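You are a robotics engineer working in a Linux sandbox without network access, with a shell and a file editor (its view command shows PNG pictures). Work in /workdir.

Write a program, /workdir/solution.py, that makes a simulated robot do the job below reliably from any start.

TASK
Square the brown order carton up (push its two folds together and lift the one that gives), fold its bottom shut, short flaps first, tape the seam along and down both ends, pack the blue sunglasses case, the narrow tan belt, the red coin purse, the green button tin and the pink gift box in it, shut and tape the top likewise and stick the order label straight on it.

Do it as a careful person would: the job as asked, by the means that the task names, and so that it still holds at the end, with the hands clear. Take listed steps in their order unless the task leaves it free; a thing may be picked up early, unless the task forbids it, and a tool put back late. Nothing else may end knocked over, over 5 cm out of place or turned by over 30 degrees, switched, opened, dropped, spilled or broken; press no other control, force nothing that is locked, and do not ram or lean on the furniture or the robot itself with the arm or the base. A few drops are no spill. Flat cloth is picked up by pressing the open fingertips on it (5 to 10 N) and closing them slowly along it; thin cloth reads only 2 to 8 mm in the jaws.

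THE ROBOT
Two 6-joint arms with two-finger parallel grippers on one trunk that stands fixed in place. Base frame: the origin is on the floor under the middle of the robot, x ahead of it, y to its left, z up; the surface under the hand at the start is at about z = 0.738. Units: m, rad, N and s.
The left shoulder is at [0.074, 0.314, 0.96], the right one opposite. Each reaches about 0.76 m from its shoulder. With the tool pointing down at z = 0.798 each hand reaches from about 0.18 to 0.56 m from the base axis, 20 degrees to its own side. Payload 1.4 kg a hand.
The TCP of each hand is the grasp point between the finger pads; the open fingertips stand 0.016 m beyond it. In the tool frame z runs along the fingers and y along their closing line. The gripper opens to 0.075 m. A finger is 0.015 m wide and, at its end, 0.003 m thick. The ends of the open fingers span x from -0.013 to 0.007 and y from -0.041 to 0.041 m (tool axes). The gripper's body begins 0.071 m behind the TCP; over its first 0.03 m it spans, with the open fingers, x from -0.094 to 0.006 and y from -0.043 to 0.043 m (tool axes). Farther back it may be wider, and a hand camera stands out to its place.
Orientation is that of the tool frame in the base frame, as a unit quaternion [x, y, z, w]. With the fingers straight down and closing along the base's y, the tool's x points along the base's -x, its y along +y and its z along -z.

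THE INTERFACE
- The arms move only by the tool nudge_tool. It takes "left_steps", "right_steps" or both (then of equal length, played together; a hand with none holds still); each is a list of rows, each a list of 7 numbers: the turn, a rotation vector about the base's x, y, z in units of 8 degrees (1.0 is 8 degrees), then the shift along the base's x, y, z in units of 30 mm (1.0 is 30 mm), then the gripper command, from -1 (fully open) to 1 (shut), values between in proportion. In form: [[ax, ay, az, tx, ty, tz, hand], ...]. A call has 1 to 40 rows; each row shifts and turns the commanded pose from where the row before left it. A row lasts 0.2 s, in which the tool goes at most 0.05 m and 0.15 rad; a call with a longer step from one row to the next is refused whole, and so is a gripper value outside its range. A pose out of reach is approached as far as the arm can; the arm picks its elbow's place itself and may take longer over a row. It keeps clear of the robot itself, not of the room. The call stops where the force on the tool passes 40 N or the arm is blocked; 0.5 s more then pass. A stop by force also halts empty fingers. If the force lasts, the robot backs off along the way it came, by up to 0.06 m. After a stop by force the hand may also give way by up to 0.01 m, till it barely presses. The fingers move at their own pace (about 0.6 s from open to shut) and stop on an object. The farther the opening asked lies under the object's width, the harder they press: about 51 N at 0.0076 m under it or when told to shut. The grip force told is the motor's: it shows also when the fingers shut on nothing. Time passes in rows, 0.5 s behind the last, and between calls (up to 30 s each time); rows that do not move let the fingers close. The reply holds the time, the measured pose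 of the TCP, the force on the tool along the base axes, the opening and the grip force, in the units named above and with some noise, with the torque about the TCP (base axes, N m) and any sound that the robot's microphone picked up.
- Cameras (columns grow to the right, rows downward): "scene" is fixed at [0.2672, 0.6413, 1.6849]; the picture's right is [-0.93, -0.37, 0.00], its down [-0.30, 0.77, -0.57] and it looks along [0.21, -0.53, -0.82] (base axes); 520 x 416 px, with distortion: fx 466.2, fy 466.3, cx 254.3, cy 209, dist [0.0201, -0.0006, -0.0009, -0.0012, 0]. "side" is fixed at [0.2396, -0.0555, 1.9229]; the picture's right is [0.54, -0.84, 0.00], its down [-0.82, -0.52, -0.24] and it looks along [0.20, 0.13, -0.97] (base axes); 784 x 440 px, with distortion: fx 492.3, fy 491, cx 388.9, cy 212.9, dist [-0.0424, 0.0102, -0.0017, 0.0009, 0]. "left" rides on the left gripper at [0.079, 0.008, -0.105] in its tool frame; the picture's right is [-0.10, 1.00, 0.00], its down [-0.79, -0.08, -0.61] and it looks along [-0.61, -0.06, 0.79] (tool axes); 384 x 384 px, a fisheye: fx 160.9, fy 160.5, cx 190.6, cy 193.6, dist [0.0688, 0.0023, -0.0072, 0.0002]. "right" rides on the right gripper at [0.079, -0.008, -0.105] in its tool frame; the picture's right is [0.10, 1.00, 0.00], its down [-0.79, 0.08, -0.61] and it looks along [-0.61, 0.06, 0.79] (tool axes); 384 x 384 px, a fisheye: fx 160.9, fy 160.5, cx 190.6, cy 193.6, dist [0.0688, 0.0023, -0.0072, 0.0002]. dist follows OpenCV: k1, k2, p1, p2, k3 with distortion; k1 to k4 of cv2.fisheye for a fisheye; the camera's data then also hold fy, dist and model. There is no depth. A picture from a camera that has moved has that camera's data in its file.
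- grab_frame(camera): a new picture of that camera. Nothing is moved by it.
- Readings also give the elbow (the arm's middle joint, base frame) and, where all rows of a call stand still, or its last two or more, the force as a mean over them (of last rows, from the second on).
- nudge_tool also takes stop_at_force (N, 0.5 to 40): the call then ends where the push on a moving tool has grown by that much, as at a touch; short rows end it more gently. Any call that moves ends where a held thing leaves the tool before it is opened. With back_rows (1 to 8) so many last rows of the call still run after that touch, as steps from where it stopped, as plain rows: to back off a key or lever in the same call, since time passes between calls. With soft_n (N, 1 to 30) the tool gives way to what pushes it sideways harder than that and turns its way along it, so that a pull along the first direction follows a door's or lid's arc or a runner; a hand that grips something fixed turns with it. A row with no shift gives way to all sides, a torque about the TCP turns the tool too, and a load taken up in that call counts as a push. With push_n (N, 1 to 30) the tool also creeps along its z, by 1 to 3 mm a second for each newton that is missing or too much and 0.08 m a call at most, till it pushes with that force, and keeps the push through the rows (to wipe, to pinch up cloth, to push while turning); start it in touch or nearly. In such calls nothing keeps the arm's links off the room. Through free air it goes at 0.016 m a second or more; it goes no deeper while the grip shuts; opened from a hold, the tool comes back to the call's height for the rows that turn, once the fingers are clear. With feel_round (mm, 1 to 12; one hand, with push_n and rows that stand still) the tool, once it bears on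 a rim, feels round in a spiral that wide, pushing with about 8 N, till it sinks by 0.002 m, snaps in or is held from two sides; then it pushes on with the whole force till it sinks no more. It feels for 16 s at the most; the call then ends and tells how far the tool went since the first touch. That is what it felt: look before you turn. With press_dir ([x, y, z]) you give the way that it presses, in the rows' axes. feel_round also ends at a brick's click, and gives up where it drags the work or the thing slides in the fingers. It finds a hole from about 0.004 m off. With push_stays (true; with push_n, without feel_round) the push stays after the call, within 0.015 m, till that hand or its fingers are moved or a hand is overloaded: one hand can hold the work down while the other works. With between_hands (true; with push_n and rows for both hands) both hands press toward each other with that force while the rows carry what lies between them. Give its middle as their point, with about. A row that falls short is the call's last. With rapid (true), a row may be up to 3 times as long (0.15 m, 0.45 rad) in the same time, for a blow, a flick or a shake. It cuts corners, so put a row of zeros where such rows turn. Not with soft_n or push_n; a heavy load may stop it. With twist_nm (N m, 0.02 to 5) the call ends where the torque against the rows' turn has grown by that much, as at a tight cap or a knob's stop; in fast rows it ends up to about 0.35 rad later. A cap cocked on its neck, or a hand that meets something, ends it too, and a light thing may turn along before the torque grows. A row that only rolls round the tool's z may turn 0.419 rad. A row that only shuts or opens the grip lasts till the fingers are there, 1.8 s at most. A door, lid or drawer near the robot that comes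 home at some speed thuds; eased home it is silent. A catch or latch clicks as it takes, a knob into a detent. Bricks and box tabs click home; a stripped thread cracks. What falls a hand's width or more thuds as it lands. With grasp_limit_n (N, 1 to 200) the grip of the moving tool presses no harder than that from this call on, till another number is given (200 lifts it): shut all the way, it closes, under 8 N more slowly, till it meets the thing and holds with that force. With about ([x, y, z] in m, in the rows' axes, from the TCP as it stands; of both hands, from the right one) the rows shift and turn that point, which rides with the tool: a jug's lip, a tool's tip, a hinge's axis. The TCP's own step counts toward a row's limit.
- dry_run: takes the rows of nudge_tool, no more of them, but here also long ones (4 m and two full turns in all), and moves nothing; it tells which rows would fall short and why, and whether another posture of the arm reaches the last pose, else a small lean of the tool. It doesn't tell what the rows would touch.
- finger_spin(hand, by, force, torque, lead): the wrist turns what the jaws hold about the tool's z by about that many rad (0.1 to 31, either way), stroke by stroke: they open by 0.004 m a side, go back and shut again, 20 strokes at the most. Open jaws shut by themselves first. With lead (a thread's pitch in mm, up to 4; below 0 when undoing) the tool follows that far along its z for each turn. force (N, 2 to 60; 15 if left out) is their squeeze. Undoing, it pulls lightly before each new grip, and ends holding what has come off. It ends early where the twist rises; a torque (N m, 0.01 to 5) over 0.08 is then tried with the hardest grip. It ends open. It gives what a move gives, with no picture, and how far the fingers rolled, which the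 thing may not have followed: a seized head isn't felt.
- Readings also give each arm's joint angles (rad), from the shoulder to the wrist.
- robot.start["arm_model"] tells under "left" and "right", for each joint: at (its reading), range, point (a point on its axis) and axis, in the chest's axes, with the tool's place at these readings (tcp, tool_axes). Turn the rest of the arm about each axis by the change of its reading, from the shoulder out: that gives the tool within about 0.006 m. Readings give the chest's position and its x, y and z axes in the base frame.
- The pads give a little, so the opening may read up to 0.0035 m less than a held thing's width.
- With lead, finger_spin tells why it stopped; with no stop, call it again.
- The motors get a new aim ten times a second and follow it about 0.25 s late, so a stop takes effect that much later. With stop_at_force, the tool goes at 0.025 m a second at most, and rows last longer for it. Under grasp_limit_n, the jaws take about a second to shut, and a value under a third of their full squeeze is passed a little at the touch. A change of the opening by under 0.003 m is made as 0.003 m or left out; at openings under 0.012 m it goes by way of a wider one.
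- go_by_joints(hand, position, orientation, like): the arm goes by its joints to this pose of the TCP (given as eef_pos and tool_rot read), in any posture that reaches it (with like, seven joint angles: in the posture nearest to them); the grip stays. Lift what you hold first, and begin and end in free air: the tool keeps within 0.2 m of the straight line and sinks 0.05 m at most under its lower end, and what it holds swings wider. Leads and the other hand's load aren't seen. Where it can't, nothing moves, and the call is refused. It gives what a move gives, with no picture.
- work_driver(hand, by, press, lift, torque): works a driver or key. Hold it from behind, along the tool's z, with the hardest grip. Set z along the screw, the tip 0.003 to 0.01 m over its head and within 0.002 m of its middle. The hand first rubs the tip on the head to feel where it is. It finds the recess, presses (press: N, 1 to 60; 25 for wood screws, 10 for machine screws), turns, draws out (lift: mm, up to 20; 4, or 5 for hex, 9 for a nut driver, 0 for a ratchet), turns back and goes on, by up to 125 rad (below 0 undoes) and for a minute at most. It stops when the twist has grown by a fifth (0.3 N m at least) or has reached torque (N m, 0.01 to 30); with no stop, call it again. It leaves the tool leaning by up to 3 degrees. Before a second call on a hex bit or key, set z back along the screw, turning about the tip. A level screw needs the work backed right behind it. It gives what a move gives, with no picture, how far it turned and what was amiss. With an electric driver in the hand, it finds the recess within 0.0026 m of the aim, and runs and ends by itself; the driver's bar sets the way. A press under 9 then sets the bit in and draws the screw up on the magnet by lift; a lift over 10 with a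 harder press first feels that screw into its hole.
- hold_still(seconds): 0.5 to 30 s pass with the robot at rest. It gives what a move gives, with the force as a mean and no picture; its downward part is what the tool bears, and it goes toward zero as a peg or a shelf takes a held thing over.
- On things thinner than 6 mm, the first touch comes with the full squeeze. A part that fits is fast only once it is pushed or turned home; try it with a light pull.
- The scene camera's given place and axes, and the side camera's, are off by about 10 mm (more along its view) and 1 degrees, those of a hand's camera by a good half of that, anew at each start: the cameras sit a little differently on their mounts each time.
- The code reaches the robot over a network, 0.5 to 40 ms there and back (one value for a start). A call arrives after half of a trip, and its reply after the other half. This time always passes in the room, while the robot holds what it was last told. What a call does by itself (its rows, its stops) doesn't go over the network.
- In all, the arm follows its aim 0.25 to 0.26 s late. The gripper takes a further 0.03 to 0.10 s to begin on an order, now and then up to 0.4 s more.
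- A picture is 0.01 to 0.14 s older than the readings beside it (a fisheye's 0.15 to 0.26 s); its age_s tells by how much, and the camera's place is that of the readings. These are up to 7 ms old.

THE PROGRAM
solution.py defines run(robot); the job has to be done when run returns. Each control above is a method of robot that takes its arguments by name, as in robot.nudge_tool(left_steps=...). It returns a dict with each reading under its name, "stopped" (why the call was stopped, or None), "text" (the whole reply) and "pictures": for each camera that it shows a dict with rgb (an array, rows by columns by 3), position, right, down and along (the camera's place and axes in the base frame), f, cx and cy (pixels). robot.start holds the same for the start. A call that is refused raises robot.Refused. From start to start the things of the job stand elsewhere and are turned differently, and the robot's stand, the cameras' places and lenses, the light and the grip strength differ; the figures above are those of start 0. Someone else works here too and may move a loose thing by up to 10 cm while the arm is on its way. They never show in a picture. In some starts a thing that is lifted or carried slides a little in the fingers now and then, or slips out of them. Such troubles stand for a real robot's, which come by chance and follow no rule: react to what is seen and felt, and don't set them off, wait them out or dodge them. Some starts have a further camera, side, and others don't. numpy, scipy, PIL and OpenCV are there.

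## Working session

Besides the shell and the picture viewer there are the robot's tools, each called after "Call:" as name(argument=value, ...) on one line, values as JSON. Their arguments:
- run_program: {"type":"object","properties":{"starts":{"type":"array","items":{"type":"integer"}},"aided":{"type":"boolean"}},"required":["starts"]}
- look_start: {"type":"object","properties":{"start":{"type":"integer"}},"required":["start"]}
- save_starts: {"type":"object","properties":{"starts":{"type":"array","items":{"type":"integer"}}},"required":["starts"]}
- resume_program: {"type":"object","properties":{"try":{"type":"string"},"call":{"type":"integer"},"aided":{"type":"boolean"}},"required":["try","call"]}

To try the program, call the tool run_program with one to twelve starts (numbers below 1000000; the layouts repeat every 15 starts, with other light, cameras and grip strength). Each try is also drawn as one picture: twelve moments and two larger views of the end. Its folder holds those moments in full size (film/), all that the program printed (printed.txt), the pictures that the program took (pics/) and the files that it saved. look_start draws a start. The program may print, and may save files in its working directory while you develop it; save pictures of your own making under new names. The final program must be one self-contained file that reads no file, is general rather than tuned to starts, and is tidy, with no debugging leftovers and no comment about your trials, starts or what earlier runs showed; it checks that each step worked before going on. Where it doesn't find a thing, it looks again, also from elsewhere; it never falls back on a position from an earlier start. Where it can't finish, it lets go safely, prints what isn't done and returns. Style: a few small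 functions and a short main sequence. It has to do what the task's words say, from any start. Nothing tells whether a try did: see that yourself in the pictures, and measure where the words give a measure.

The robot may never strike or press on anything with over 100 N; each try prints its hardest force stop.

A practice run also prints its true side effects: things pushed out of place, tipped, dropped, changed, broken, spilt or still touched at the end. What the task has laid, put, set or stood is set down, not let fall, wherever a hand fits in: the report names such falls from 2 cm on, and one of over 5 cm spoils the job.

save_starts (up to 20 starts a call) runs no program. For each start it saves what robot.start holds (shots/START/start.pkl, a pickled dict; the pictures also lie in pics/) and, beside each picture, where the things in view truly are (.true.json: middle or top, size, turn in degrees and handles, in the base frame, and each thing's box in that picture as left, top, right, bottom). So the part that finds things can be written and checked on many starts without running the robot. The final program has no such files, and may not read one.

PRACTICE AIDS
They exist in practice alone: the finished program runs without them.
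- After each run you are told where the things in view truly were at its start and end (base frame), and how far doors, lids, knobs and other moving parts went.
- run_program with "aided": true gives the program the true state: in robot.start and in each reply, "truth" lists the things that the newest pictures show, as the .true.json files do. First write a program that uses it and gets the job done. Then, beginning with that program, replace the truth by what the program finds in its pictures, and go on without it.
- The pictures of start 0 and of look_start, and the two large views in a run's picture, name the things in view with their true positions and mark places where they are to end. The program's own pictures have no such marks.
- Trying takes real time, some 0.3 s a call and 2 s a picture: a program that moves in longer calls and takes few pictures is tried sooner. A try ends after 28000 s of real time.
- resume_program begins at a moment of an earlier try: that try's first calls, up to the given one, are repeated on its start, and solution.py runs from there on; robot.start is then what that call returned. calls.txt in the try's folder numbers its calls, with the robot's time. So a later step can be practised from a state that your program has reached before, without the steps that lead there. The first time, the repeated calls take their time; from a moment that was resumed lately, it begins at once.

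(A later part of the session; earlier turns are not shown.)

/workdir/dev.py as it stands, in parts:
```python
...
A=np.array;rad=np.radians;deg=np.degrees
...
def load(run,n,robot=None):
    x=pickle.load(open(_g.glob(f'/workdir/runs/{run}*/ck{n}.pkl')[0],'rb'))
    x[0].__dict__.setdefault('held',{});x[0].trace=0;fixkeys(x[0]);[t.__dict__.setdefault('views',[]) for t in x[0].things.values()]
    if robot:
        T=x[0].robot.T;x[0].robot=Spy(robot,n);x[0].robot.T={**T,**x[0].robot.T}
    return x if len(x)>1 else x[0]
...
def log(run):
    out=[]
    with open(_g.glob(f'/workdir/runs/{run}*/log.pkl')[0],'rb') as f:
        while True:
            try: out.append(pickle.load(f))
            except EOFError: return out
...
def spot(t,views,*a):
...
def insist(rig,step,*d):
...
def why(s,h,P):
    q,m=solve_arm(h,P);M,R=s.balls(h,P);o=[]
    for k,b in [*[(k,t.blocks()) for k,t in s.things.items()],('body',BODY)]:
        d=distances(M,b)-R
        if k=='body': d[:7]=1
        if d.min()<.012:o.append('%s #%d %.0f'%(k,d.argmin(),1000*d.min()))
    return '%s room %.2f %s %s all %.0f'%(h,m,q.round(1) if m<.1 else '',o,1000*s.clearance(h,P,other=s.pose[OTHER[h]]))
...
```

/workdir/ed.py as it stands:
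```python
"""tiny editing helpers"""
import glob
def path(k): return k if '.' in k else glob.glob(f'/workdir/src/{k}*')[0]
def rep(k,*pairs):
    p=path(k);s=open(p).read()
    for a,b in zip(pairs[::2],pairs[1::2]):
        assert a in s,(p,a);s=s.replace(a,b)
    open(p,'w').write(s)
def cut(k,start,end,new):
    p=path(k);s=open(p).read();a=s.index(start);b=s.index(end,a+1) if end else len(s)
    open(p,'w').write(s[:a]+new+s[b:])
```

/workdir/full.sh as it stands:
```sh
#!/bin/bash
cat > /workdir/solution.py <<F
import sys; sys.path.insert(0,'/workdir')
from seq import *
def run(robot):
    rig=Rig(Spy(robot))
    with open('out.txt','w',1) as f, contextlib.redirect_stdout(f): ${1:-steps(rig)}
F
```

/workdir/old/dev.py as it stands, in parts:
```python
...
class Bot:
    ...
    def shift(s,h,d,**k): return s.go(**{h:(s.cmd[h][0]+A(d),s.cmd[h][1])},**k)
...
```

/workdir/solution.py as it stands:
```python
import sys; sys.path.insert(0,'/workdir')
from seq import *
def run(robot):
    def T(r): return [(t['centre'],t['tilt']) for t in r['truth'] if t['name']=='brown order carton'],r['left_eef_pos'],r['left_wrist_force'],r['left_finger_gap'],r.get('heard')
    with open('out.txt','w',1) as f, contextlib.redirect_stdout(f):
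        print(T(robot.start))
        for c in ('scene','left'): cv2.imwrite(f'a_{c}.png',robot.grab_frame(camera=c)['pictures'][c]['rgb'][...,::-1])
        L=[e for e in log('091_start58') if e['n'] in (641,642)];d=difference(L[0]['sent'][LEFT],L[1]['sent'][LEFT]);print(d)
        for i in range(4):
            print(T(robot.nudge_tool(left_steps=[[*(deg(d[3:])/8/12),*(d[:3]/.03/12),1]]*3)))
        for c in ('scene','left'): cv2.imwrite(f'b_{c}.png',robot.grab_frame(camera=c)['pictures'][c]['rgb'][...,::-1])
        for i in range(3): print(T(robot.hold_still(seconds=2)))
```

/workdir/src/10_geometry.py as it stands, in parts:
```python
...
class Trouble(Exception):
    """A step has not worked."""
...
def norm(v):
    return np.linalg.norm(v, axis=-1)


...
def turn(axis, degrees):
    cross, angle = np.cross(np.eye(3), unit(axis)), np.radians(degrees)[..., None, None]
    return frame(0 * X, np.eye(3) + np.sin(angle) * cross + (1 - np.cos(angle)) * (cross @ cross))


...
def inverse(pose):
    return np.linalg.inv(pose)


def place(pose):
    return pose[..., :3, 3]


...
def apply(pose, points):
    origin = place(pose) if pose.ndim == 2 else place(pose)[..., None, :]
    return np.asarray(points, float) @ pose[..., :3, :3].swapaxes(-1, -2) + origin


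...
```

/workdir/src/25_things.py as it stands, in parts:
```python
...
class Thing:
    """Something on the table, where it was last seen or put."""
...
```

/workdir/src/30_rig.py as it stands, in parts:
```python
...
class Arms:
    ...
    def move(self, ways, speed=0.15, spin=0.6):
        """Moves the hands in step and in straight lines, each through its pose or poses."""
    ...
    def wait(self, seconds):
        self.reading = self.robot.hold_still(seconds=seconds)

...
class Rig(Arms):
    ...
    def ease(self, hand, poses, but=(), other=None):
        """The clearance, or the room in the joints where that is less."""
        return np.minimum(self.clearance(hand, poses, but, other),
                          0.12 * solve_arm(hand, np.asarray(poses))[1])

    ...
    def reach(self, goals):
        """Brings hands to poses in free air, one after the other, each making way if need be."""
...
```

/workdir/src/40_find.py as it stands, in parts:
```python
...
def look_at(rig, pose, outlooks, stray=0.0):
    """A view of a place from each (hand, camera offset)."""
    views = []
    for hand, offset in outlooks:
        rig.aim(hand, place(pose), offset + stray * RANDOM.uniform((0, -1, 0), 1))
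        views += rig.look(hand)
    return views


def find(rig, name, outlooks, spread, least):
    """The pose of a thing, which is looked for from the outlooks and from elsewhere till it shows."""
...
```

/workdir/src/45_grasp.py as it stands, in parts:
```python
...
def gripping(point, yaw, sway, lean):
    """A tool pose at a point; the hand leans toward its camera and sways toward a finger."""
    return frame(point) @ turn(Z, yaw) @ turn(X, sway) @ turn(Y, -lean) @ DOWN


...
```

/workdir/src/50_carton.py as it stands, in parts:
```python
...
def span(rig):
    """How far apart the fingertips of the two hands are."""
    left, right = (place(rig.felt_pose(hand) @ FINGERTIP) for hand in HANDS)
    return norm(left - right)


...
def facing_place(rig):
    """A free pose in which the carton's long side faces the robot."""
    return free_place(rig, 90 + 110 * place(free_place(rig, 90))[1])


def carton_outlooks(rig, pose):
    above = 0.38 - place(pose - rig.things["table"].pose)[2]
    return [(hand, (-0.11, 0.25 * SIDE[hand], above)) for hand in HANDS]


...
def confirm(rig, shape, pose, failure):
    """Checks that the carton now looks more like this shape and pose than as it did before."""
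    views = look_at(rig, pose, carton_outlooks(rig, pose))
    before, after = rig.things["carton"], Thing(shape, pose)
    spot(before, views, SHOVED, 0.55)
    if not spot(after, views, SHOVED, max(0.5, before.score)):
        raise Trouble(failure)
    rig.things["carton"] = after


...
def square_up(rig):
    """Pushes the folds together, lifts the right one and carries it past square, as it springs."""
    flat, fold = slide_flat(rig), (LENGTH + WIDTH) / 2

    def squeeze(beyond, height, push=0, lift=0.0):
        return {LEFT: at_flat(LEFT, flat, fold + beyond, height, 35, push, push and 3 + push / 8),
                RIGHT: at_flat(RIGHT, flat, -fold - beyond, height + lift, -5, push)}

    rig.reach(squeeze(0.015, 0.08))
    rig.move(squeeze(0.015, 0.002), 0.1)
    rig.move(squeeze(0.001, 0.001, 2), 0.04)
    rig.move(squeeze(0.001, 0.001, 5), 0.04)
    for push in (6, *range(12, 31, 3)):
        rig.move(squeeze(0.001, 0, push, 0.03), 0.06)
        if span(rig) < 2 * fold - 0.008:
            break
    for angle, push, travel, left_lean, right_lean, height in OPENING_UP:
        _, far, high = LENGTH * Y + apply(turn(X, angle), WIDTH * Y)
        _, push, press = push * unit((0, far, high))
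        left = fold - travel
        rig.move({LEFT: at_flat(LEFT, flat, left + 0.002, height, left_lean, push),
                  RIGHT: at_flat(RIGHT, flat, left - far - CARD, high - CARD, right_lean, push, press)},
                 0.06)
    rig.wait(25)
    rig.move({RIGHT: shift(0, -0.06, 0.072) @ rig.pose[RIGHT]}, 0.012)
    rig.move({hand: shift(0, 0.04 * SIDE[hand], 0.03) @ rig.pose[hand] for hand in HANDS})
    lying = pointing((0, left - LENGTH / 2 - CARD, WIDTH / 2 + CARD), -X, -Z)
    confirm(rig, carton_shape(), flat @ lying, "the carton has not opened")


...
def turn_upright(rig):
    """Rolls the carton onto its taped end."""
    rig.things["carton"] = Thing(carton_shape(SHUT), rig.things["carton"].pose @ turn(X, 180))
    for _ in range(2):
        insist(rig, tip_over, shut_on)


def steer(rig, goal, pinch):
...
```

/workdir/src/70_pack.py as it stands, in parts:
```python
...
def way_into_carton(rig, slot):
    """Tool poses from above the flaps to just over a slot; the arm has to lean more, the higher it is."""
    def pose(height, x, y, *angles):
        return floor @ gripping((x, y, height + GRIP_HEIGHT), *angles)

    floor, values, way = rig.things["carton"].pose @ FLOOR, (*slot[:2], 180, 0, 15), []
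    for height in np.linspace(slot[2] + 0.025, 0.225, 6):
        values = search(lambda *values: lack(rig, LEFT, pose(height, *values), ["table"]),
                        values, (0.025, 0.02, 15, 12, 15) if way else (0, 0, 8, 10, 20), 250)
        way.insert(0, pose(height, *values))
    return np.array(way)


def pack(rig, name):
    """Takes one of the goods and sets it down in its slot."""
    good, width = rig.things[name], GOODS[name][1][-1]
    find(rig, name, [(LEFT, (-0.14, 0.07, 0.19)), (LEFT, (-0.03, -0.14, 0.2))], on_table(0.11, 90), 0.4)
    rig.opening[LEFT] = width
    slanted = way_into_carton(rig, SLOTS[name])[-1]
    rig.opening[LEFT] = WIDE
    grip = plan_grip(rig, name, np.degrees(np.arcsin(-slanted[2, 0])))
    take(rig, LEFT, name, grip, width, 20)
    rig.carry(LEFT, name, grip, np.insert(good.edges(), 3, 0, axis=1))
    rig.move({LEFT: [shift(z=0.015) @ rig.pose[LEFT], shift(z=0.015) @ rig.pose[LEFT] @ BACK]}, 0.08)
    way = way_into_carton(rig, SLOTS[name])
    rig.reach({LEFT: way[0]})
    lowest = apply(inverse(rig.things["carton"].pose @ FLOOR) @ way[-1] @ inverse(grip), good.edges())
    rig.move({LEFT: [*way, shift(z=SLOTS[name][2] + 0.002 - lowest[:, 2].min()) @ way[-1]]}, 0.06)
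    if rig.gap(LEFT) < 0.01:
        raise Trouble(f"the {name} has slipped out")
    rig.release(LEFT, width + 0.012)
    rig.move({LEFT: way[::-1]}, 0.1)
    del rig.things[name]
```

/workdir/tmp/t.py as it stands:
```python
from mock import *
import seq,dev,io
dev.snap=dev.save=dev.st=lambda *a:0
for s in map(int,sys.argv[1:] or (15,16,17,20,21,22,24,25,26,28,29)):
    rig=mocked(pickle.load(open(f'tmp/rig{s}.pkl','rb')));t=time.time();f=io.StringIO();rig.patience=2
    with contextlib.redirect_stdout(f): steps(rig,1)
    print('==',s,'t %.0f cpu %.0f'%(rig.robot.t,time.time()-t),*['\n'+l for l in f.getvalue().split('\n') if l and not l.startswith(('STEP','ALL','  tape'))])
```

```bash
cd /workdir && cat > tmp/a.py <<'E'
from dev import *
rig=load('091_start61',428)
L={e['n']:e for e in log('091_start61')}
C=rig.things['carton'].pose
for n in (441,442,461,462):
    e=L[n];F=inverse(C@TOP)@e['felt'][LEFT];print(n,place(F)*1000,'z',F[:3,2],'x',F[:3,0],e['r']['left_finger_gap'],e['r']['left_joint angles'])
    for k in ('pink gift box','narrow tan belt'): 
        t=e['truth'].get(k)
        if t: print('   ',k,apply(inverse(C@TOP)@rig.gauge,t['centre'])*1000,t['yaw'],t['tilt'])
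rig.opening[LEFT]=0.048
for name in SLOTS:
    W=way_into_carton(rig,SLOTS[name]);print(name)
    for w in W: F=inverse(C@TOP)@w;print('  ',(place(F)*1000).round(),F[:3,2].round(2),why(rig,LEFT,w))
im=cv2.imread('runs/091_start61/v/0443.png');cv2.imwrite('tmp/a.png',cv2.resize(im[80:330,50:400],None,fx=3,fy=3,interpolation=2))
E
./py tmp/a.py
```

```text
441 [ 29.395  30.348 150.375] z [-0.467  0.101 -0.879] x [ 0.884  0.095 -0.458] 0.047 [0.682, 0.733, 0.0, 0.749, 1.415, 1.171, -0.757]
    pink gift box [ 20.846  32.896 146.   ] -83.0 26
    narrow tan belt [-71.972  39.447 -83.   ] -101.0 0
442 [ 15.288  22.236 -20.926] z [-0.482 -0.069 -0.874] x [ 0.876  0.002 -0.483] 0.0469 [0.737, 0.675, 0.0, 1.559, 0.503, 1.299, -0.744]
    pink gift box [  8.396  21.363 -25.   ] -89.0 27
    narrow tan belt [-77.007  38.639 -83.   ] -100.0 0
461 [ 27.912  25.545 150.838] z [-0.462  0.067 -0.884] x [ 0.887  0.039 -0.461] 0.047 [0.691, 0.714, 0.0, 0.78, 1.377, 1.201, -0.794]
    pink gift box [ 20.654  27.9   141.   ] -86.0 24
    narrow tan belt [-77.007  38.639 -83.   ] -100.0 0
462 [-13.824  26.336 -49.404] z [-0.627 -0.032 -0.778] x [ 0.779 -0.036 -0.626] 0.0467 [0.737, 0.731, 0.0, 1.651, 0.237, 1.159, -0.73]
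    pink gift box [-23.466  25.584 -60.   ] -92.0 34
    narrow tan belt [-77.007  38.639 -83.   ] -100.0 0
sunglasses case
   [-28. -30. 150.] [-0.38 -0.33 -0.86] left room 0.13  [] all 66
   [-28. -33. 110.] [-0.33 -0.3  -0.9 ] left room 0.14  [] all 29
   [-32. -35.  70.] [-0.29 -0.28 -0.92] left room 0.13  [] all 18
   [-32. -35.  30.] [-0.24 -0.25 -0.94] left room 0.13  [] all 16
   [-33. -35. -10.] [-0.24 -0.25 -0.94] left room 0.24  [] all 15
   [-28. -40. -50.] [-0.28 -0.18 -0.94] left room 0.27  ['carton #17 6'] all 6
belt
   [-57.  32. 150.] [-0.64  0.09 -0.77] left room 0.13  [] all 59
   [-57.  33. 110.] [-0.59  0.13 -0.8 ] left room 0.13  [] all 27
   [-58.  33.  70.] [-0.54  0.18 -0.82] left room 0.13  [] all 18
   [-60.  33.  30.] [-0.51  0.21 -0.83] left room 0.13  [] all 15
   [-59.  32. -10.] [-0.49  0.21 -0.85] left room 0.22  [] all 15
   [-62.  36. -50.] [-0.48  0.19 -0.86] left room 0.35  ['carton #29 10'] all 10
gift box
   [ 12.  19. 150.] [-0.25 -0.19 -0.95] left room 0.13  [] all 61
   [  9.  19. 110.] [-0.17 -0.16 -0.97] left room 0.13  [] all 39
   [ 6. 17. 70.] [-0.13 -0.13 -0.98] left room 0.13  [] all 24
   [ 4. 17. 30.] [-0.09 -0.1  -0.99] left room 0.13  [] all 15
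   [  0.  18. -10.] [-0.03 -0.1  -0.99] left room 0.12  [] all 14
   [  2.  38. -50.] [-0.03  0.07 -1.  ] left room 0.03 [ 0.8  1.3  0.5  1.4  1.5 -0.6] ['carton #29 3'] all 3
button tin
   [-57.  33. 150.] [-0.63  0.08 -0.77] left room 0.13  [] all 59
   [-57.  32. 116.] [-0.59  0.12 -0.8 ] left room 0.13  [] all 31
   [-60.  32.  81.] [-0.55  0.15 -0.82] left room 0.13  [] all 20
   [-59.  31.  47.] [-0.51  0.17 -0.84] left room 0.13  [] all 16
   [-60.  31.  12.] [-0.49  0.2  -0.85] left room 0.13  [] all 16
   [-62.  36. -22.] [-0.47  0.19 -0.86] left room 0.27  ['carton #29 10'] all 10
coin purse
   [-22. -29. 150.] [-0.39 -0.3  -0.87] left room 0.13  [] all 65
   [-24. -31. 117.] [-0.34 -0.28 -0.9 ] left room 0.13  [] all 35
   [-24. -32.  84.] [-0.3  -0.25 -0.92] left room 0.13  [] all 22
   [-26. -33.  50.] [-0.26 -0.24 -0.94] left room 0.13  [] all 19
   [-26. -34.  17.] [-0.23 -0.24 -0.94] left room 0.18  [] all 15
   [-28. -40. -16.] [-0.24 -0.17 -0.95] left room 0.06 [ 0.8  1.2  0.6  1.1  1.5 -0.7] ['carton #17 5'] all 5
```

View /workdir/tmp/a.png

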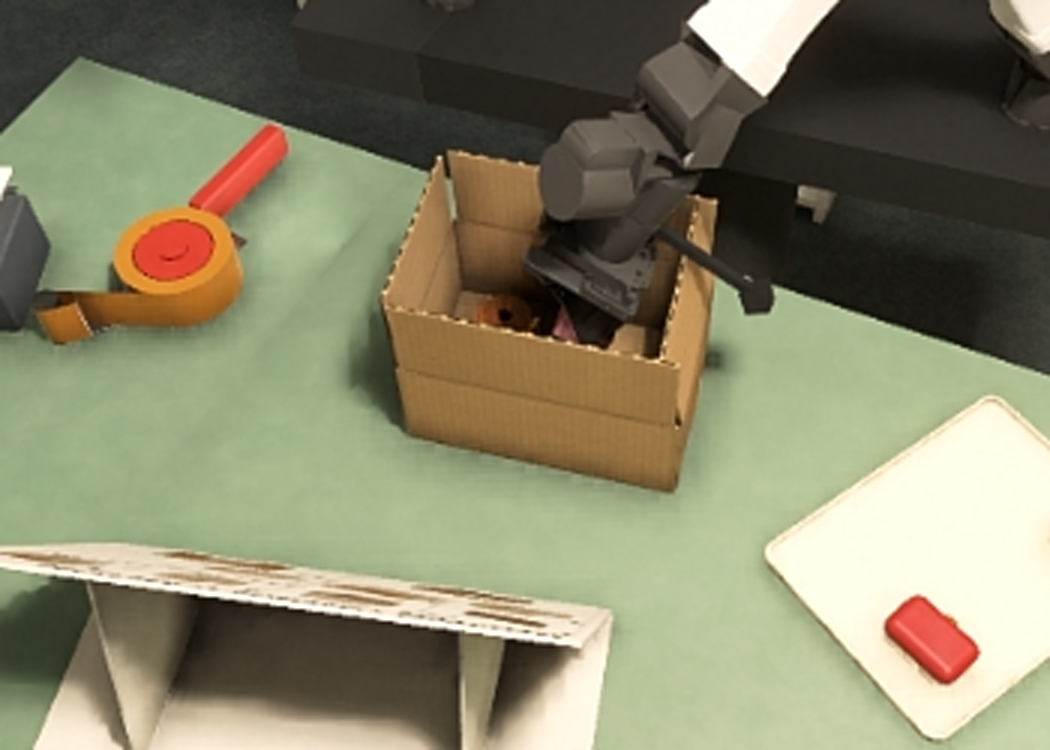

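```bash
cd /workdir && cat > tmp/a.py <<'E'
from dev import *
rig=load('091_start61',428)
for k in list(rig.things):
    if k not in('carton','table'): del rig.things[k]
z=place(rig.things['carton'].pose)[2]
G=np.array([gripping(0*X,y,s,l) for y in range(172,189,4) for s in range(-10,11,5) for l in range(-5,36,2)])
for x in (.40,.44,.48):
  for y in (-.06,-.02,.02,.06,.1):
    o=[]
    for yaw in (75,90,105):
        C=rig.things['carton'].pose=shift(x,y,z)@turn(Z,yaw);r=[]
        for n,s in SLOTS.items():
            rig.opening[LEFT]=GOODS[n][1][-1]
            r.append(np.minimum(*[rig.ease(LEFT,C@FLOOR@shift(s[0],s[1],s[2]+h+GRIP_HEIGHT)@G,['table']) for h in (0,.025)]).max())
        o.append((A(r)*1000).round().astype(int))
    print(x,y,*o)
E
./py tmp/a.py; for d in runs/091_start*; do grep -B3 "STEP 7" $d/out.txt | grep -m1 "" >/dev/null && sed -n '/STEP 6/,/STEP 7/p' $d/out.txt | grep "see" | tail -1; done
```

```text
0.4 -0.06 [ 4  1  7 10  6] [ 5  1  3 10  6] [ 5  1  2 10  6]
0.4 -0.02 [ 3  1  7 10  6] [ 5  1  4 10  6] [ 5  1  2 10  6]
0.4 0.02 [ 3  1  7 10  6] [ 5  1  5 10  6] [ 5  1  2 10  6]
0.4 0.06 [2 1 7 9 6] [ 5  1  6 10  6] [ 5  1  3 10  6]
0.4 0.1 [0 1 7 9 6] [ 4  1  7 10  6] [ 5  1  3 10  6]
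0.44 -0.06 [4 1 0 9 4] [ 5  1 -1 10  4] [ 5  1 -3 10  4]
0.44 -0.02 [ 3  1  7 10  6] [ 5  1  4 10  6] [ 5  1  2 10  6]
0.44 0.02 [3 1 7 9 6] [ 5  1  6 10  6] [ 5  1  3 10  6]
0.44 0.06 [1 1 7 9 6] [ 5  1  7 10  6] [ 5  1  3 10  6]
0.44 0.1 [0 1 7 9 6] [ 3  1  7 10  6] [ 5  1  4 10  6]
0.48 -0.06 [-5  1 -4  4 -8] [-3  1 -6  5 -5] [-3  1 -9  7 -4]
0.48 -0.02 [3 1 0 7 3] [ 4  1 -1 10  3] [ 4  1 -3 10  3]
0.48 0.02 [2 1 7 9 6] [ 5  1  4 10  6] [ 5  1  3 10  6]
0.48 0.06 [0 1 7 9 6] [ 4  1  7 10  6] [ 5  1  4 10  6]
0.48 0.1 [-1  1  7  9  6] [ 3  1  7 10  6] [ 5  1  5 10  6]
  (before 0.65)  see 339 carton 0.79  [0.442 0.063] 92 skew -2 moved 5 
  (before 0.67)  see 361 carton 0.84  [0.435 0.055] 94 skew -4 moved 7 err [-2 -2  1] [ 0.  -0.   1.3]
  (before 0.73)  see 339 carton 0.80  [0.441 0.017] 88 skew -3 moved 2 err [-2  2  0] [-0.  -0.  -0.8]
  (before 0.68)  see 363 carton 0.84  [0.422 0.008] 90 skew -3 moved 9 err [-4 -4  1] [ 0.  -0.  -1.4]
  (before 0.76)  see 369 carton 0.86  [ 0.426 -0.056] 92 skew -2 moved 8 err [-1 -1  0] [ 0.  -0.  -1.6]
  (before 0.71)  see 360 carton 0.86  [0.43  0.002] 89 skew -2 moved 8 err [1 0 1] [-0.  -0.  -1.3]
  (before 0.59)  see 353 carton 0.68  [ 0.43  -0.022] 91 skew -2 moved 2 
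  (before 0.72)  see 352 carton 0.79  [0.438 0.011] 89 skew -1 moved 2 err [-5  4  0] [ 0.  -0.  -1.3]
```

```bash
cd /workdir && grep -l "no longer" runs/*/out.txt; grep -h "no longer" runs/*/out.txt | grep TROUBLE | cut -c1-150; grep -E "see .*(gun|tray|feeder|carton).*moved ([3-9][0-9]|1[0-9][0-9]) " runs/09[01]*/out.txt runs/08*/out.txt | cut -c1-150 | head -40; grep -il "slip\|left the" runs/*/out.txt; ls runs/091_start61
```

```text
runs/091_start56/out.txt:  see 138 carton 0.77  [ 0.427 -0.037] 143 skew -2 moved 59 err [6 1 0] [0.  0.  1.1]
runs/091_start56/out.txt:  see 499 carton 0.88  [0.472 0.027] 106 skew 2 moved 32 
runs/091_start56/out.txt:  see 510 carton 0.87  [0.471 0.028] 106 skew 1 moved 32 
runs/091_start56/out.txt:  see 521 carton 0.86  [0.469 0.028] 105 skew 2 moved 30 
runs/091_start56/out.txt:  see 532 carton 0.87  [0.471 0.029] 106 skew 2 moved 32 
runs/091_start56/out.txt:  see 544 carton 0.85  [0.471 0.029] 105 skew 2 moved 33 
runs/091_start56/out.txt:  see 555 carton 0.86  [0.472 0.029] 106 skew 2 moved 33 
runs/091_start56/out.txt:  see 566 carton 0.84  [0.471 0.028] 105 skew 1 moved 33 
runs/091_start56/out.txt:  see 577 carton 0.86  [0.473 0.03 ] 107 skew 1 moved 34 
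runs/091_start56/out.txt:  see 588 carton 0.86  [0.471 0.03 ] 105 skew 1 moved 33 
runs/091_start56/out.txt:  see 600 carton 0.86  [0.473 0.031] 106 skew 2 moved 35 
runs/091_start56/out.txt:  see 611 carton 0.88  [0.472 0.031] 106 skew 1 moved 34 
runs/091_start56/out.txt:  see 622 carton 0.84  [0.471 0.03 ] 105 skew 1 moved 33 
runs/091_start56/out.txt:  see 633 carton 0.87  [0.474 0.031] 105 skew 2 moved 36 
runs/091_start56/out.txt:  see 644 carton 0.87  [0.472 0.031] 106 skew 1 moved 34 err [ 4 -2  0] [0.  0.  1.8]
runs/091_start58/out.txt:  see 675 carton 0.80  [0.495 0.05 ] -169 skew -3 moved 34 err [-6  2  0] [ 0.  -0.  -0.2]
runs/091_start61/out.txt:  see 541 carton 0.74  [0.417 0.034] 89 skew -3 moved 82 err [-1 -1  0] [-0.  -0.  -1.1]
runs/091_start61/out.txt:  see 561 carton 0.73  [0.416 0.114] 86 skew -2 moved 80 err [-2 -1  0] [-0.  -0.  -1.2]
runs/091_start61/out.txt:  see 581 carton 0.78  [0.407 0.191] 84 skew -1 moved 77 err [-3 -1  0] [-0.  -0.   0.4]
runs/091_start63/out.txt:  see 495 carton 0.78  [ 0.475 -0.023] 97 skew 1 moved 31 
runs/091_start63/out.txt:  see 506 carton 0.73  [ 0.476 -0.024] 98 skew -1 moved 32 
runs/091_start63/out.txt:  see 517 carton 0.73  [ 0.477 -0.026] 98 skew 1 moved 33 
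runs/091_start63/out.txt:  see 528 carton 0.73  [ 0.479 -0.026] 102 skew 0 moved 35 
runs/082_start16/out.txt:  (before 0.67)  see 149 carton 0.68  [ 0.413 -0.036] 156 skew 2 moved 57 err [ 1  2 -1] [0.  0.  1.6]
runs/082_start16/out.txt:  see 261 carton 0.65  [0.312 0.046] 159  moved 127 err [ 2  0 -1] [0.  0.  0.7]
runs/082_start20/out.txt:  see 672 label feeder 0.50  [ 0.476 -0.61 ] -86  moved 46 err [  7 -74   0] [ 0.   0.  17.1]
runs/082_start21/out.txt:  (before 0.69)  see 164 carton 0.73  [0.405 0.003] 159 skew 1 moved 59 err [-4  2 -1] [0.  0.  0.5]
runs/082_start22/out.txt:  see 565 carton 0.70  [0.46  0.079] 147  moved 63 err [-4 -3  0] [-0.  -0.  -0.6]
runs/082_start22/out.txt:  (before 0.66)  see 604 carton 0.66  [0.481 0.06 ] 129 skew -2 moved 52 err [ 0 -1  0] [-0.  -0.  -1.1]
runs/082_start22/out.txt:  see 732 carton 0.76  [0.348 0.101] 103  moved 114 
runs/082_start22/out.txt:  see 743 carton 0.86  [0.387 0.025] 95  moved 54 err [-2  0  0] [-0.  -0.  -1.1]
runs/082_start22/out.txt:  see 754 carton 0.88  [0.402 0.021] 88  moved 38 err [-2  0  0] [-0.   0.  -1.2]
runs/082_start22/out.txt:  see 765 carton 0.83  [0.408 0.022] 91  moved 32 err [4 1 0] [-0.   0.   1.8]
runs/082_start22/out.txt:  see 776 carton 0.89  [0.406 0.02 ] 87  moved 34 err [0 1 0] [-0.   0.  -1.3]
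runs/082_start22/out.txt:  see 788 carton 0.88  [0.406 0.021] 87  moved 34 err [0 1 0] [-0.   0.  -0.8]
runs/082_start22/out.txt:  see 799 carton 0.87  [0.407 0.021] 86  moved 33 err [-1  1  0] [-0.   0.  -0.9]
runs/082_start33/out.txt:  (before 0.62)  see 148 carton 0.67  [ 0.414 -0.03 ] 155 skew 2 moved 56 err [-3  6  0] [ 0.   0.  -0.9]
runs/082_start22/out.txt
calls.txt
ck122.pkl
ck141.pkl
ck203.pkl
ck274.pkl
ck296.pkl
ck313.pkl
ck319.pkl
ck32.pkl
ck344.pkl
ck369.pkl
ck396.pkl
ck412.pkl
ck428.pkl
ck464.pkl
ck480.pkl
ck496.pkl
ck522.pkl
ck97.pkl
film
film.png
log.pkl
out.txt
pics
printed.txt
solution.py
v
```

```bash
cd /workdir && cat > tmp/sq.py <<'E'
from dev import *
import glob
for d in sys.argv[1:]:
    L=log(d);cks=sorted(int(os.path.basename(f)[2:-4]) for f in glob.glob(f'runs/{d}/ck*.pkl'));o=[]
    L=[e for e in L if cks[0]<e['n']<cks[1]]
    for e in L:
        l,r=(place(e['felt'][h]@FINGERTIP) for h in HANDS);w=e['truth'].get('left wall',{}).get('now')
        if l[2]<.765 and (norm(l-r)>.37 or r[2]>.77): o.append('%d:s%.0f h%.0f F%.0f/%.0f w%s'%(e['n'],1000*norm(l-r),1000*(r-l)[2],e['r']['left_wrist_force'][1],-e['r']['right_wrist_force'][1],w and round(w)))
    print(d,' | '.join(o[:11]))
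E
./py tmp/sq.py 091_start{55..66}
```

```text
091_start55 53:s440 h-2 F-0/-1 w2 | 54:s412 h1 F7/2 w2 | 55:s411 h1 F8/4 w2 | 56:s410 h28 F10/4 w2 | 57:s405 h29 F15/12 w2 | 58:s404 h29 F18/12 w2 | 59:s402 h29 F18/12 w2 | 60:s400 h30 F23/18 w2 | 61:s408 h52 F10/8 w2 | 62:s407 h96 F6/11 w2 | 63:s407 h132 F6/13 w2
091_start56 53:s439 h-5 F-0/-0 w2 | 54:s407 h1 F2/3 w2 | 55:s405 h1 F3/5 w2 | 56:s404 h27 F4/4 w2 | 57:s400 h30 F10/10 w2 | 58:s402 h52 F6/6 w2 | 59:s402 h94 F6/8 w2 | 60:s401 h131 F6/11 w2 | 61:s360 h152 F3/1 w57 | 62:s324 h158 F3/4 w76 | 63:s285 h154 F2/-2 w94
091_start57 53:s436 h-1 F-1/0 w2 | 54:s410 h5 F2/2 w2 | 55:s408 h5 F4/3 w2 | 56:s408 h30 F6/4 w2 | 57:s404 h32 F10/10 w2 | 58:s402 h33 F13/14 w2 | 59:s407 h54 F6/6 w2 | 60:s407 h96 F7/10 w2 | 61:s407 h135 F8/13 w2 | 62:s364 h155 F3/2 w58 | 63:s330 h161 F4/6 w77
091_start58 53:s437 h-3 F0/-1 w2 | 54:s410 h-0 F6/3 w2 | 55:s407 h0 F8/3 w2 | 56:s406 h28 F8/2 w2 | 57:s403 h27 F14/9 w2 | 58:s401 h27 F17/11 w2 | 59:s405 h51 F6/7 w2 | 60:s405 h94 F8/10 w2 | 61:s403 h131 F5/12 w11 | 62:s349 h150 F4/6 w65 | 63:s327 h159 F4/4 w76
091_start59 53:s439 h-0 F1/-0 w2 | 54:s412 h2 F3/2 w2 | 55:s410 h1 F5/4 w2 | 56:s409 h28 F6/4 w2 | 57:s406 h29 F11/11 w2 | 58:s403 h28 F12/14 w7 | 59:s401 h29 F16/15 w12 | 60:s405 h53 F6/7 w15 | 61:s404 h92 F7/10 w15 | 62:s375 h124 F4/4 w49 | 63:s348 h150 F2/5 w65
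091_start60 53:s437 h-3 F0/-0 w2 | 54:s409 h0 F1/2 w2 | 55:s407 h-0 F4/4 w2 | 56:s406 h26 F8/4 w2 | 57:s403 h26 F13/10 w3 | 58:s400 h26 F16/12 w11 | 59:s402 h51 F7/7 w14 | 60:s402 h91 F8/9 w14 | 61:s373 h124 F3/5 w49 | 62:s349 h149 F5/5 w64 | 63:s322 h157 F2/5 w78
091_start61 53:s438 h-2 F0/0 w2 | 54:s408 h-1 F1/1 w2 | 55:s406 h-1 F4/4 w2 | 56:s405 h25 F8/4 w2 | 57:s401 h27 F13/10 w2 | 58:s402 h49 F7/7 w2 | 59:s401 h90 F8/10 w2 | 60:s400 h128 F8/14 w2 | 61:s398 h160 F11/19 w2 | 62:s397 h178 F21/22 w2 | 63:s404 h184 F0/-1 w2
091_start62 53:s437 h-1 F-0/1 w2 | 54:s408 h2 F2/3 w2 | 55:s406 h2 F4/3 w2 | 56:s406 h27 F4/3 w2 | 57:s402 h29 F11/9 w2 | 58:s400 h29 F12/13 w2 | 59:s404 h53 F6/5 w2 | 60:s404 h93 F7/8 w2 | 61:s402 h132 F8/15 w2 | 62:s371 h155 F4/5 w49 | 63:s325 h158 F3/1 w76
091_start63 65:s438 h-4 F0/0 w2 | 66:s407 h-0 F1/1 w2 | 67:s405 h-1 F4/4 w2 | 68:s404 h26 F6/2 w2 | 69:s401 h28 F10/9 w2 | 70:s402 h52 F6/6 w2 | 71:s401 h92 F5/7 w2 | 72:s400 h130 F7/12 w2 | 73:s352 h150 F3/3 w60 | 74:s320 h155 F2/3 w76 | 75:s294 h158 F4/2 w88
091_start64 53:s436 h-3 F-0/-0 w2 | 54:s416 h1 F5/1 w2 | 55:s414 h1 F8/6 w2 | 56:s413 h29 F8/5 w2 | 57:s409 h29 F18/11 w2 | 58:s406 h30 F17/14 w12 | 59:s404 h32 F19/18 w13 | 60:s402 h31 F22/20 w12 | 61:s400 h32 F24/22 w13 | 62:s407 h53 F6/8 w19 | 63:s395 h93 F6/7 w35
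091_start65 53:s436 h-2 F0/0 w2 | 54:s418 h-1 F7/4 w2 | 55:s416 h-0 F8/6 w2 | 56:s416 h26 F9/6 w2 | 57:s411 h26 F15/10 w6 | 58:s408 h27 F18/14 w11 | 59:s406 h27 F19/15 w12 | 60:s404 h28 F24/19 w12 | 61:s402 h28 F24/22 w12 | 62:s400 h28 F29/24 w12 | 63:s409 h52 F9/6 w19
091_start66 65:s439 h1 F-0/0 w2 | 66:s409 h3 F3/4 w2 | 67:s407 h4 F4/5 w2 | 68:s406 h30 F6/4 w2 | 69:s403 h33 F11/7 w2 | 70:s401 h34 F14/14 w2 | 71:s406 h54 F5/6 w2 | 72:s410 h96 F8/12 w2 | 73:s414 h135 F6/16 w2 | 74:s390 h153 F7/8 w43 | 75:s328 h159 F3/1 w80
```

```bash
cd /workdir && cat > tmp/e.py <<'E'
from ed import *
rep('50','''    for push in (6, *range(12, 31, 3)):
        rig.move(squeeze(0.001, 0, push, 0.03), 0.06)
        if span(rig) < 2 * fold - 0.008:
            break
''','''    for push in (6, 12, 18, 23, 28):
        rig.move(squeeze(0.001, 0, push, 0.03), 0.06)
''','''                 0.06)
    rig.wait(25)
''','''                 0.06)
        if span(rig) > np.hypot(far, high) + 0.045:
            rig.move(squeeze(0.001, 0.001, 5), 0.06)
            raise Trouble("the folds do not give")
    rig.wait(25)
''','''    views = look_at(rig, pose, carton_outlooks(rig, pose))
    before, after = rig.things["carton"], Thing(shape, pose)
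    spot(before, views, SHOVED, 0.55)
    if not spot(after, views, SHOVED, max(0.5, before.score)):
        raise Trouble(failure)
    rig.things["carton"] = after
''','''    before, rig.things["carton"] = rig.things["carton"], Thing(shape, pose)
    views = insist(rig, look_at, pose, carton_outlooks(rig, pose))
    spot(before, views, SHOVED, 0.55)
    if not spot(rig.things["carton"], views, SHOVED, max(0.5, before.score)):
        rig.things["carton"] = before
        raise Trouble(failure)
''','''        insist(rig, tip_over, shut_on)
''','''        insist(rig, tip_over, shut_on)
    insist(rig, bring_carton, facing_place(rig), 0.035, True)
''')
rep('40','''    """A view of a place from each (hand, camera offset)."""
    views = []
    for hand, offset in outlooks:
        rig.aim(hand, place(pose), offset + stray * RANDOM.uniform((0, -1, 0), 1))
''','''    """A view of a place from each (hand, camera offset); a hand without an offset stays put."""
    views = []
    for hand, offset in outlooks:
        if offset is not None:
            rig.aim(hand, place(pose), offset + stray * RANDOM.uniform((0, -1, 0), 1))
''')
rep('70','''    way = way_into_carton(rig, SLOTS[name])
    rig.reach({LEFT: way[0]})
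''','''    rig.reach({LEFT: way_into_carton(rig, SLOTS[name])[0]})
    find(rig, "carton", [(RIGHT, (-0.08, -0.33, 0.27)), (LEFT, None)], SHOVED, 0.5)
    way = way_into_carton(rig, SLOTS[name])
''','''    floor, values, way = rig.things["carton"].pose @ FLOOR, (*slot[:2], 180, 0, 15), []
''','''    floor, values, way = rig.things["carton"].pose @ FLOOR, (*slot[:2], 180, 0, -400 * slot[0]), []
''','''(0, 0, 8, 10, 20), 250)''','''(0, 0, 8, 10, 8), 250)''')
E
./py tmp/e.py; (time ./py tmp/t.py 15 16 17 20 21 > tmp/t1.txt 2>&1 &  ./py tmp/t.py 22 24 25 26 28 29 > tmp/t2.txt 2>&1; wait); cat tmp/t1.txt tmp/t2.txt | grep -v "  short"
```

```text
== 15 t 995 cpu 88 
!! near ['move', 'roll', 'tape_seam'] right 5 6 -0.003 body/board 
!! near ['move', 'roll', 'tape_seam'] right 0 20 0.002 body/board
== 16 t 1004 cpu 89 
== 17 t 969 cpu 88 
!! near ['move', 'roll', 'tape_seam'] right 5 6 -0.003 body/board
== 20 t 951 cpu 83 
!! reach ['move', 'square_up', 'logged'] right 1 2 -0.01 [0.467 0.746 0.736 1.544 1.653 0.463] 
== 21 t 1011 cpu 89 
== 22 t 982 cpu 88 
== 24 t 1020 cpu 88 
!! near ['move', 'roll', 'tape_seam'] right 5 6 -0.0 body/board
== 25 t 990 cpu 91 
== 26 t 1026 cpu 86 
== 28 t 1034 cpu 90 
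== 29 t 963 cpu 78 
!! near ['move', 'roll', 'tape_seam'] right 5 6 0.003 body/board
real	7m16.523s
user	6m54.831s
sys	0m14.811s
```

```bash
cd /workdir && cat > tmp/a.py <<'E'
from dev import *
import glob
ex=A([norm(LENGTH*Y+apply(turn(X,o[0]),WIDTH*Y)) for o in OPENING_UP])
for s in range(55,67):
    d='091_start%d'%s;L=log(d);cks=sorted(int(os.path.basename(f)[2:-4]) for f in glob.glob(f'runs/{d}/ck*.pkl'))
    L=[e for e in L if cks[0]<e['n']<cks[1]][-13:-4]
    print(s,(1000*(A([norm(place(e['felt'][LEFT]@FINGERTIP-e['felt'][RIGHT]@FINGERTIP)) for e in L])-ex)).round())
E
./py tmp/a.py; ./full.sh
```

```text
55 [  4.  16.  34.   6.  10.   7.  -7. -15.  -2.]
56 [-2. 10. 29. 12.  2. -9. -6. -6. -3.]
57 [ 3. 15. 34. 17.  9. -9. -6. -9.  4.]
58 [  1.  13.  30.   2.   6. -10.  -8. -10.  -1.]
59 [ 1. 12.  2.  1. -2. -7. -7. -9. -3.]
60 [-2. 10. -0.  1.  0. -4. -7. -9. -3.]
61 [ -0.  12.  -0.  -1.  -3. -19. -16. -15.  -5.]
62 [ -0.  12.  30.  23.   3.   4.  -3. -15.  -2.]
63 [ -2.  10.  27.   4.  -2.   0.  -3. -16.  -7.]
64 [  3.   3.   3.   4.   4.  -9.  -8. -10.   4.]
65 [ 5.  5.  5.  4.  4. -9. -7. -8.  2.]
66 [ 2. 19. 41. 42.  6. -9. -7. -4.  9.]
```

Call:
run_program(starts=[67,68,69,70,71,72,73,76,78,81,79,74], aided=true)

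```text
start 67: the program ran to its end; ended at 1399 s after 771 calls; force stops 0; side effects: none; picture: runs/093_start67/film.png
truly, at the start (base frame, m): brown order carton middle [0.501, 0.057, 0.733], turned -109.0 degrees; blue sunglasses case middle [0.617, 0.435, 0.752], turned -176.0 degrees; brown order carton inside top [0.459, 0.072, 0.819], turned -109.0 degrees; narrow tan belt middle [0.669, 0.354, 0.749], turned -179.0 degrees; red coin purse middle [0.575, 0.52, 0.747], turned -174.0 degrees; green button tin middle [0.569, 0.352, 0.746], turned -159.0 degrees; pink gift box middle [0.67, 0.523, 0.75], turned 175.0 degrees; order label middle [0.553, -0.482, 0.806], turned -120.0 degrees; brown order carton back bottom flap middle [0.357, -0.073, 0.742], turned to 0.0 degrees (shut 90.0, open 0.0); brown order carton right bottom flap middle [0.349, -0.107, 0.736], turned to -0.0 degrees (shut 90.0, open 0.0); brown order carton back wall middle [0.445, -0.103, 0.742], turned to 178.0 degrees (shut 90.0, open 0.0); brown order carton front bottom flap middle [0.412, 0.088, 0.733], turned to 0.0 degrees (shut 90.0, open 0.0); brown order carton left bottom flap middle [0.427, 0.12, 0.74], turned to 0.0 degrees (shut 90.0, open 0.0); brown order carton left wall middle [0.512, 0.09, 0.74], turned to 2.0 degrees (shut 90.0, open 0.0); brown order carton back top flap middle [0.534, -0.134, 0.742], turned to 0.0 degrees (shut 90.0, open 0.0); brown order carton front top flap middle [0.59, 0.027, 0.733], turned to 0.0 degrees (shut 90.0, open 0.0)
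truly, at the end (base frame, m): brown order carton middle [0.535, 0.01, 0.783], turned -93.0 degrees; blue sunglasses case middle [0.489, -0.01, 0.755], turned 91.0 degrees; brown order carton inside top [0.449, 0.015, 0.739], turned -93.0 degrees; narrow tan belt middle [0.408, -0.038, 0.752], turned 96.0 degrees; red coin purse middle [0.494, -0.016, 0.784], turned 86.0 degrees; green button tin middle [0.41, -0.042, 0.777], turned 156.0 degrees; pink gift box middle [0.416, 0.018, 0.75], turned 87.0 degrees; order label middle [0.403, 0.015, 0.836], turned -2.0 degrees; red tape gun middle [0.476, -0.318, 0.76], turned -5.0 degrees; label feeder middle [0.576, -0.495, 0.768], turned -120.0 degrees
truly, parts that move: brown order carton back bottom flap turns from 90 (shut) to 0 (open) degrees: 0 at the start, 0 to 90.4 on the way, 90 at the end; brown order carton right bottom flap turns from 90 (shut) to 0 (open) degrees: -0 at the start, -0 to 154 on the way, 89.7 at the end; brown order carton back wall turns from 90 (shut) to 0 (open) degrees: 178 at the start, 45 to 178 on the way, 92 at the end; brown order carton front bottom flap turns from 90 (shut) to 0 (open) degrees: 0 at the start, 0 to 90.4 on the way, 90 at the end; brown order carton left bottom flap turns from 90 (shut) to 0 (open) degrees: 0 at the start, 0 to 153 on the way, 89.7 at the end; brown order carton left wall turns from 90 (shut) to 0 (open) degrees: 2 at the start, 2 to 135 on the way, 88 at the end; brown order carton back top flap turns from 90 (shut) to 0 (open) degrees: 0 at the start, -0.6 to 90.4 on the way, 90.2 at the end; brown order carton front top flap turns from 90 (shut) to 0 (open) degrees: 0 at the start, -0.9 to 90 on the way, 89.9 at the end

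start 68: the program ran to its end; ended at 1415 s after 759 calls; force stops 0; side effects: none; picture: runs/093_start68/film.png
truly, at the start (base frame, m): blue sunglasses case middle [0.594, 0.458, 0.759], turned -1.0 degrees; brown order carton inside top [0.385, 0.145, 0.827], turned -84.0 degrees; narrow tan belt middle [0.549, 0.543, 0.756], turned -4.0 degrees; red coin purse middle [0.629, 0.37, 0.754], turned 1.0 degrees; green button tin middle [0.649, 0.537, 0.754], turned 16.0 degrees; pink gift box middle [0.534, 0.376, 0.757], turned -10.0 degrees; order label middle [0.481, -0.439, 0.813], turned -114.0 degrees; brown order carton back bottom flap middle [0.353, -0.028, 0.75], turned to 0.0 degrees (shut 90.0, open 0.0); brown order carton right bottom flap middle [0.36, -0.063, 0.743], turned to -0.0 degrees (shut 90.0, open 0.0); brown order carton front bottom flap middle [0.336, 0.141, 0.74], turned to 0.0 degrees (shut 90.0, open 0.0); brown order carton back wall middle [0.446, -0.019, 0.75], turned to 178.0 degrees (shut 90.0, open 0.0); brown order carton left bottom flap middle [0.337, 0.176, 0.747], turned to 0.0 degrees (shut 90.0, open 0.0); brown order carton left wall middle [0.426, 0.185, 0.747], turned to 2.0 degrees (shut 90.0, open 0.0); brown order carton back top flap middle [0.539, -0.01, 0.75], turned to 0.0 degrees (shut 90.0, open 0.0); brown order carton front top flap middle [0.523, 0.159, 0.74], turned to 0.0 degrees (shut 90.0, open 0.0); brown order carton left top flap middle [0.516, 0.193, 0.747], turned to 0.0 degrees (shut 90.0, open 0.0)
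truly, at the end (base frame, m): brown order carton middle [0.536, 0.019, 0.791], turned -90.0 degrees; blue sunglasses case middle [0.487, -0.016, 0.762], turned -91.0 degrees; narrow tan belt middle [0.407, -0.043, 0.759], turned -162.0 degrees; red coin purse middle [0.491, -0.016, 0.791], turned -87.0 degrees; green button tin middle [0.41, -0.049, 0.785], turned -101.0 degrees; pink gift box middle [0.413, 0.014, 0.757], turned -92.0 degrees; order label middle [0.406, 0.02, 0.843], turned -1.0 degrees; label feeder middle [0.505, -0.45, 0.776], turned -114.0 degrees; cream picking tray middle [0.588, 0.451, 0.744], turned -2.0 degrees
truly, parts that move: brown order carton back bottom flap turns from 90 (shut) to 0 (open) degrees: 0 at the start, 0 to 90.4 on the way, 90 at the end; brown order carton right bottom flap turns from 90 (shut) to 0 (open) degrees: -0 at the start, -0 to 155.7 on the way, 89.7 at the end; brown order carton front bottom flap turns from 90 (shut) to 0 (open) degrees: 0 at the start, 0 to 90.4 on the way, 90 at the end; brown order carton back wall turns from 90 (shut) to 0 (open) degrees: 178 at the start, 45 to 178 on the way, 92.3 at the end; brown order carton left bottom flap turns from 90 (shut) to 0 (open) degrees: 0 at the start, 0 to 154.2 on the way, 89.9 at the end; brown order carton left wall turns from 90 (shut) to 0 (open) degrees: 2 at the start, 2 to 135 on the way, 87.7 at the end; brown order carton back top flap turns from 90 (shut) to 0 (open) degrees: 0 at the start, -0.1 to 90.5 on the way, 90.2 at the end; brown order carton front top flap turns from 90 (shut) to 0 (open) degrees: 0 at the start, -0.8 to 90.3 on the way, 90.2 at the end

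start 69: the program ran to its end; ended at 434 s after 275 calls; force stops 0; side effects: none; picture: runs/093_start69/film.png
truly, at the start (base frame, m): brown order carton middle [0.331, 0.14, 0.737], turned -58.0 degrees; blue sunglasses case middle [0.528, 0.497, 0.756], turned -95.0 degrees; brown order carton inside top [0.293, 0.117, 0.823], turned -58.0 degrees; narrow tan belt middle [0.616, 0.535, 0.753], turned -98.0 degrees; red coin purse middle [0.437, 0.47, 0.751], turned -93.0 degrees; green button tin middle [0.602, 0.436, 0.75], turned -78.0 degrees; pink gift box middle [0.45, 0.564, 0.754], turned -104.0 degrees; order label middle [0.267, -0.483, 0.81], turned -81.0 degrees; brown order carton back bottom flap middle [0.342, -0.053, 0.746], turned to 0.0 degrees (shut 90.0, open 0.0); brown order carton front bottom flap middle [0.251, 0.09, 0.737], turned to 0.0 degrees (shut 90.0, open 0.0); brown order carton left bottom flap middle [0.236, 0.122, 0.744], turned to 0.0 degrees (shut 90.0, open 0.0); brown order carton back wall middle [0.421, -0.003, 0.746], turned to 178.0 degrees (shut 90.0, open 0.0); brown order carton left wall middle [0.312, 0.17, 0.744], turned to 2.0 degrees (shut 90.0, open 0.0); brown order carton back top flap middle [0.501, 0.047, 0.746], turned to 0.0 degrees (shut 90.0, open 0.0); brown order carton front top flap middle [0.41, 0.191, 0.737], turned to 0.0 degrees (shut 90.0, open 0.0); brown order carton left top flap middle [0.388, 0.218, 0.744], turned to 0.0 degrees (shut 90.0, open 0.0)
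truly, at the end (base frame, m): brown order carton middle [0.418, -0.062, 0.871], turned -22.0 degrees; blue sunglasses case middle [0.528, 0.497, 0.756], turned -95.0 degrees; narrow tan belt middle [0.616, 0.535, 0.753], turned -98.0 degrees; red coin purse middle [0.437, 0.47, 0.751], turned -93.0 degrees; green button tin middle [0.602, 0.436, 0.75], turned -78.0 degrees; pink gift box middle [0.45, 0.564, 0.754], turned -104.0 degrees; order label middle [0.267, -0.483, 0.81], turned -81.0 degrees; brown order carton back bottom flap middle [0.475, 0.066, 0.949], turned to 51.4 degrees (shut 90.0, open 0.0); red tape gun middle [0.329, -0.314, 0.764], turned -5.0 degrees; brown order carton left bottom flap middle [0.379, 0.045, 0.917], turned to 91.8 degrees (shut 90.0, open 0.0); brown order carton front bottom flap middle [0.43, -0.029, 0.948], turned to 53.4 degrees (shut 90.0, open 0.0); label feeder middle [0.292, -0.479, 0.772], turned -81.0 degrees; brown order carton back wall middle [0.488, 0.097, 0.871], turned to 92.2 degrees (shut 90.0, open 0.0); brown order carton left wall middle [0.339, 0.063, 0.871], turned to 87.8 degrees (shut 90.0, open 0.0); brown order carton right bottom flap middle [0.526, -0.01, 0.917], turned to 92.1 degrees (shut 90.0, open 0.0); brown order carton back top flap middle [0.487, 0.096, 0.778], turned to 2.3 degrees (shut 90.0, open 0.0)
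truly, parts that move: brown order carton back bottom flap turns from 90 (shut) to 0 (open) degrees: 0 at the start, 0 to 87.3 on the way, 51.4 at the end; brown order carton front bottom flap turns from 90 (shut) to 0 (open) degrees: 0 at the start, 0 to 90.3 on the way, 53.4 at the end; brown order carton left bottom flap turns from 90 (shut) to 0 (open) degrees: 0 at the start, 0 to 150.8 on the way, 91.8 at the end; brown order carton back wall turns from 90 (shut) to 0 (open) degrees: 178 at the start, 45 to 178 on the way, 92.2 at the end; brown order carton left wall turns from 90 (shut) to 0 (open) degrees: 2 at the start, 2 to 135 on the way, 87.8 at the end; brown order carton back top flap turns from 90 (shut) to 0 (open) degrees: 0 at the start, 0 to 2.3 on the way, 2.3 at the end; brown order carton front top flap turns from 90 (shut) to 0 (open) degrees: 0 at the start, 0 to 9.3 on the way, 2.2 at the end; brown order carton left top flap turns from 90 (shut) to 0 (open) degrees: 0 at the start, 0 to 0 on the way, 0 at the end

start 70: the program ran to its end; ended at 1334 s after 726 calls; force stops 0; side effects: none; picture: runs/093_start70/film.png
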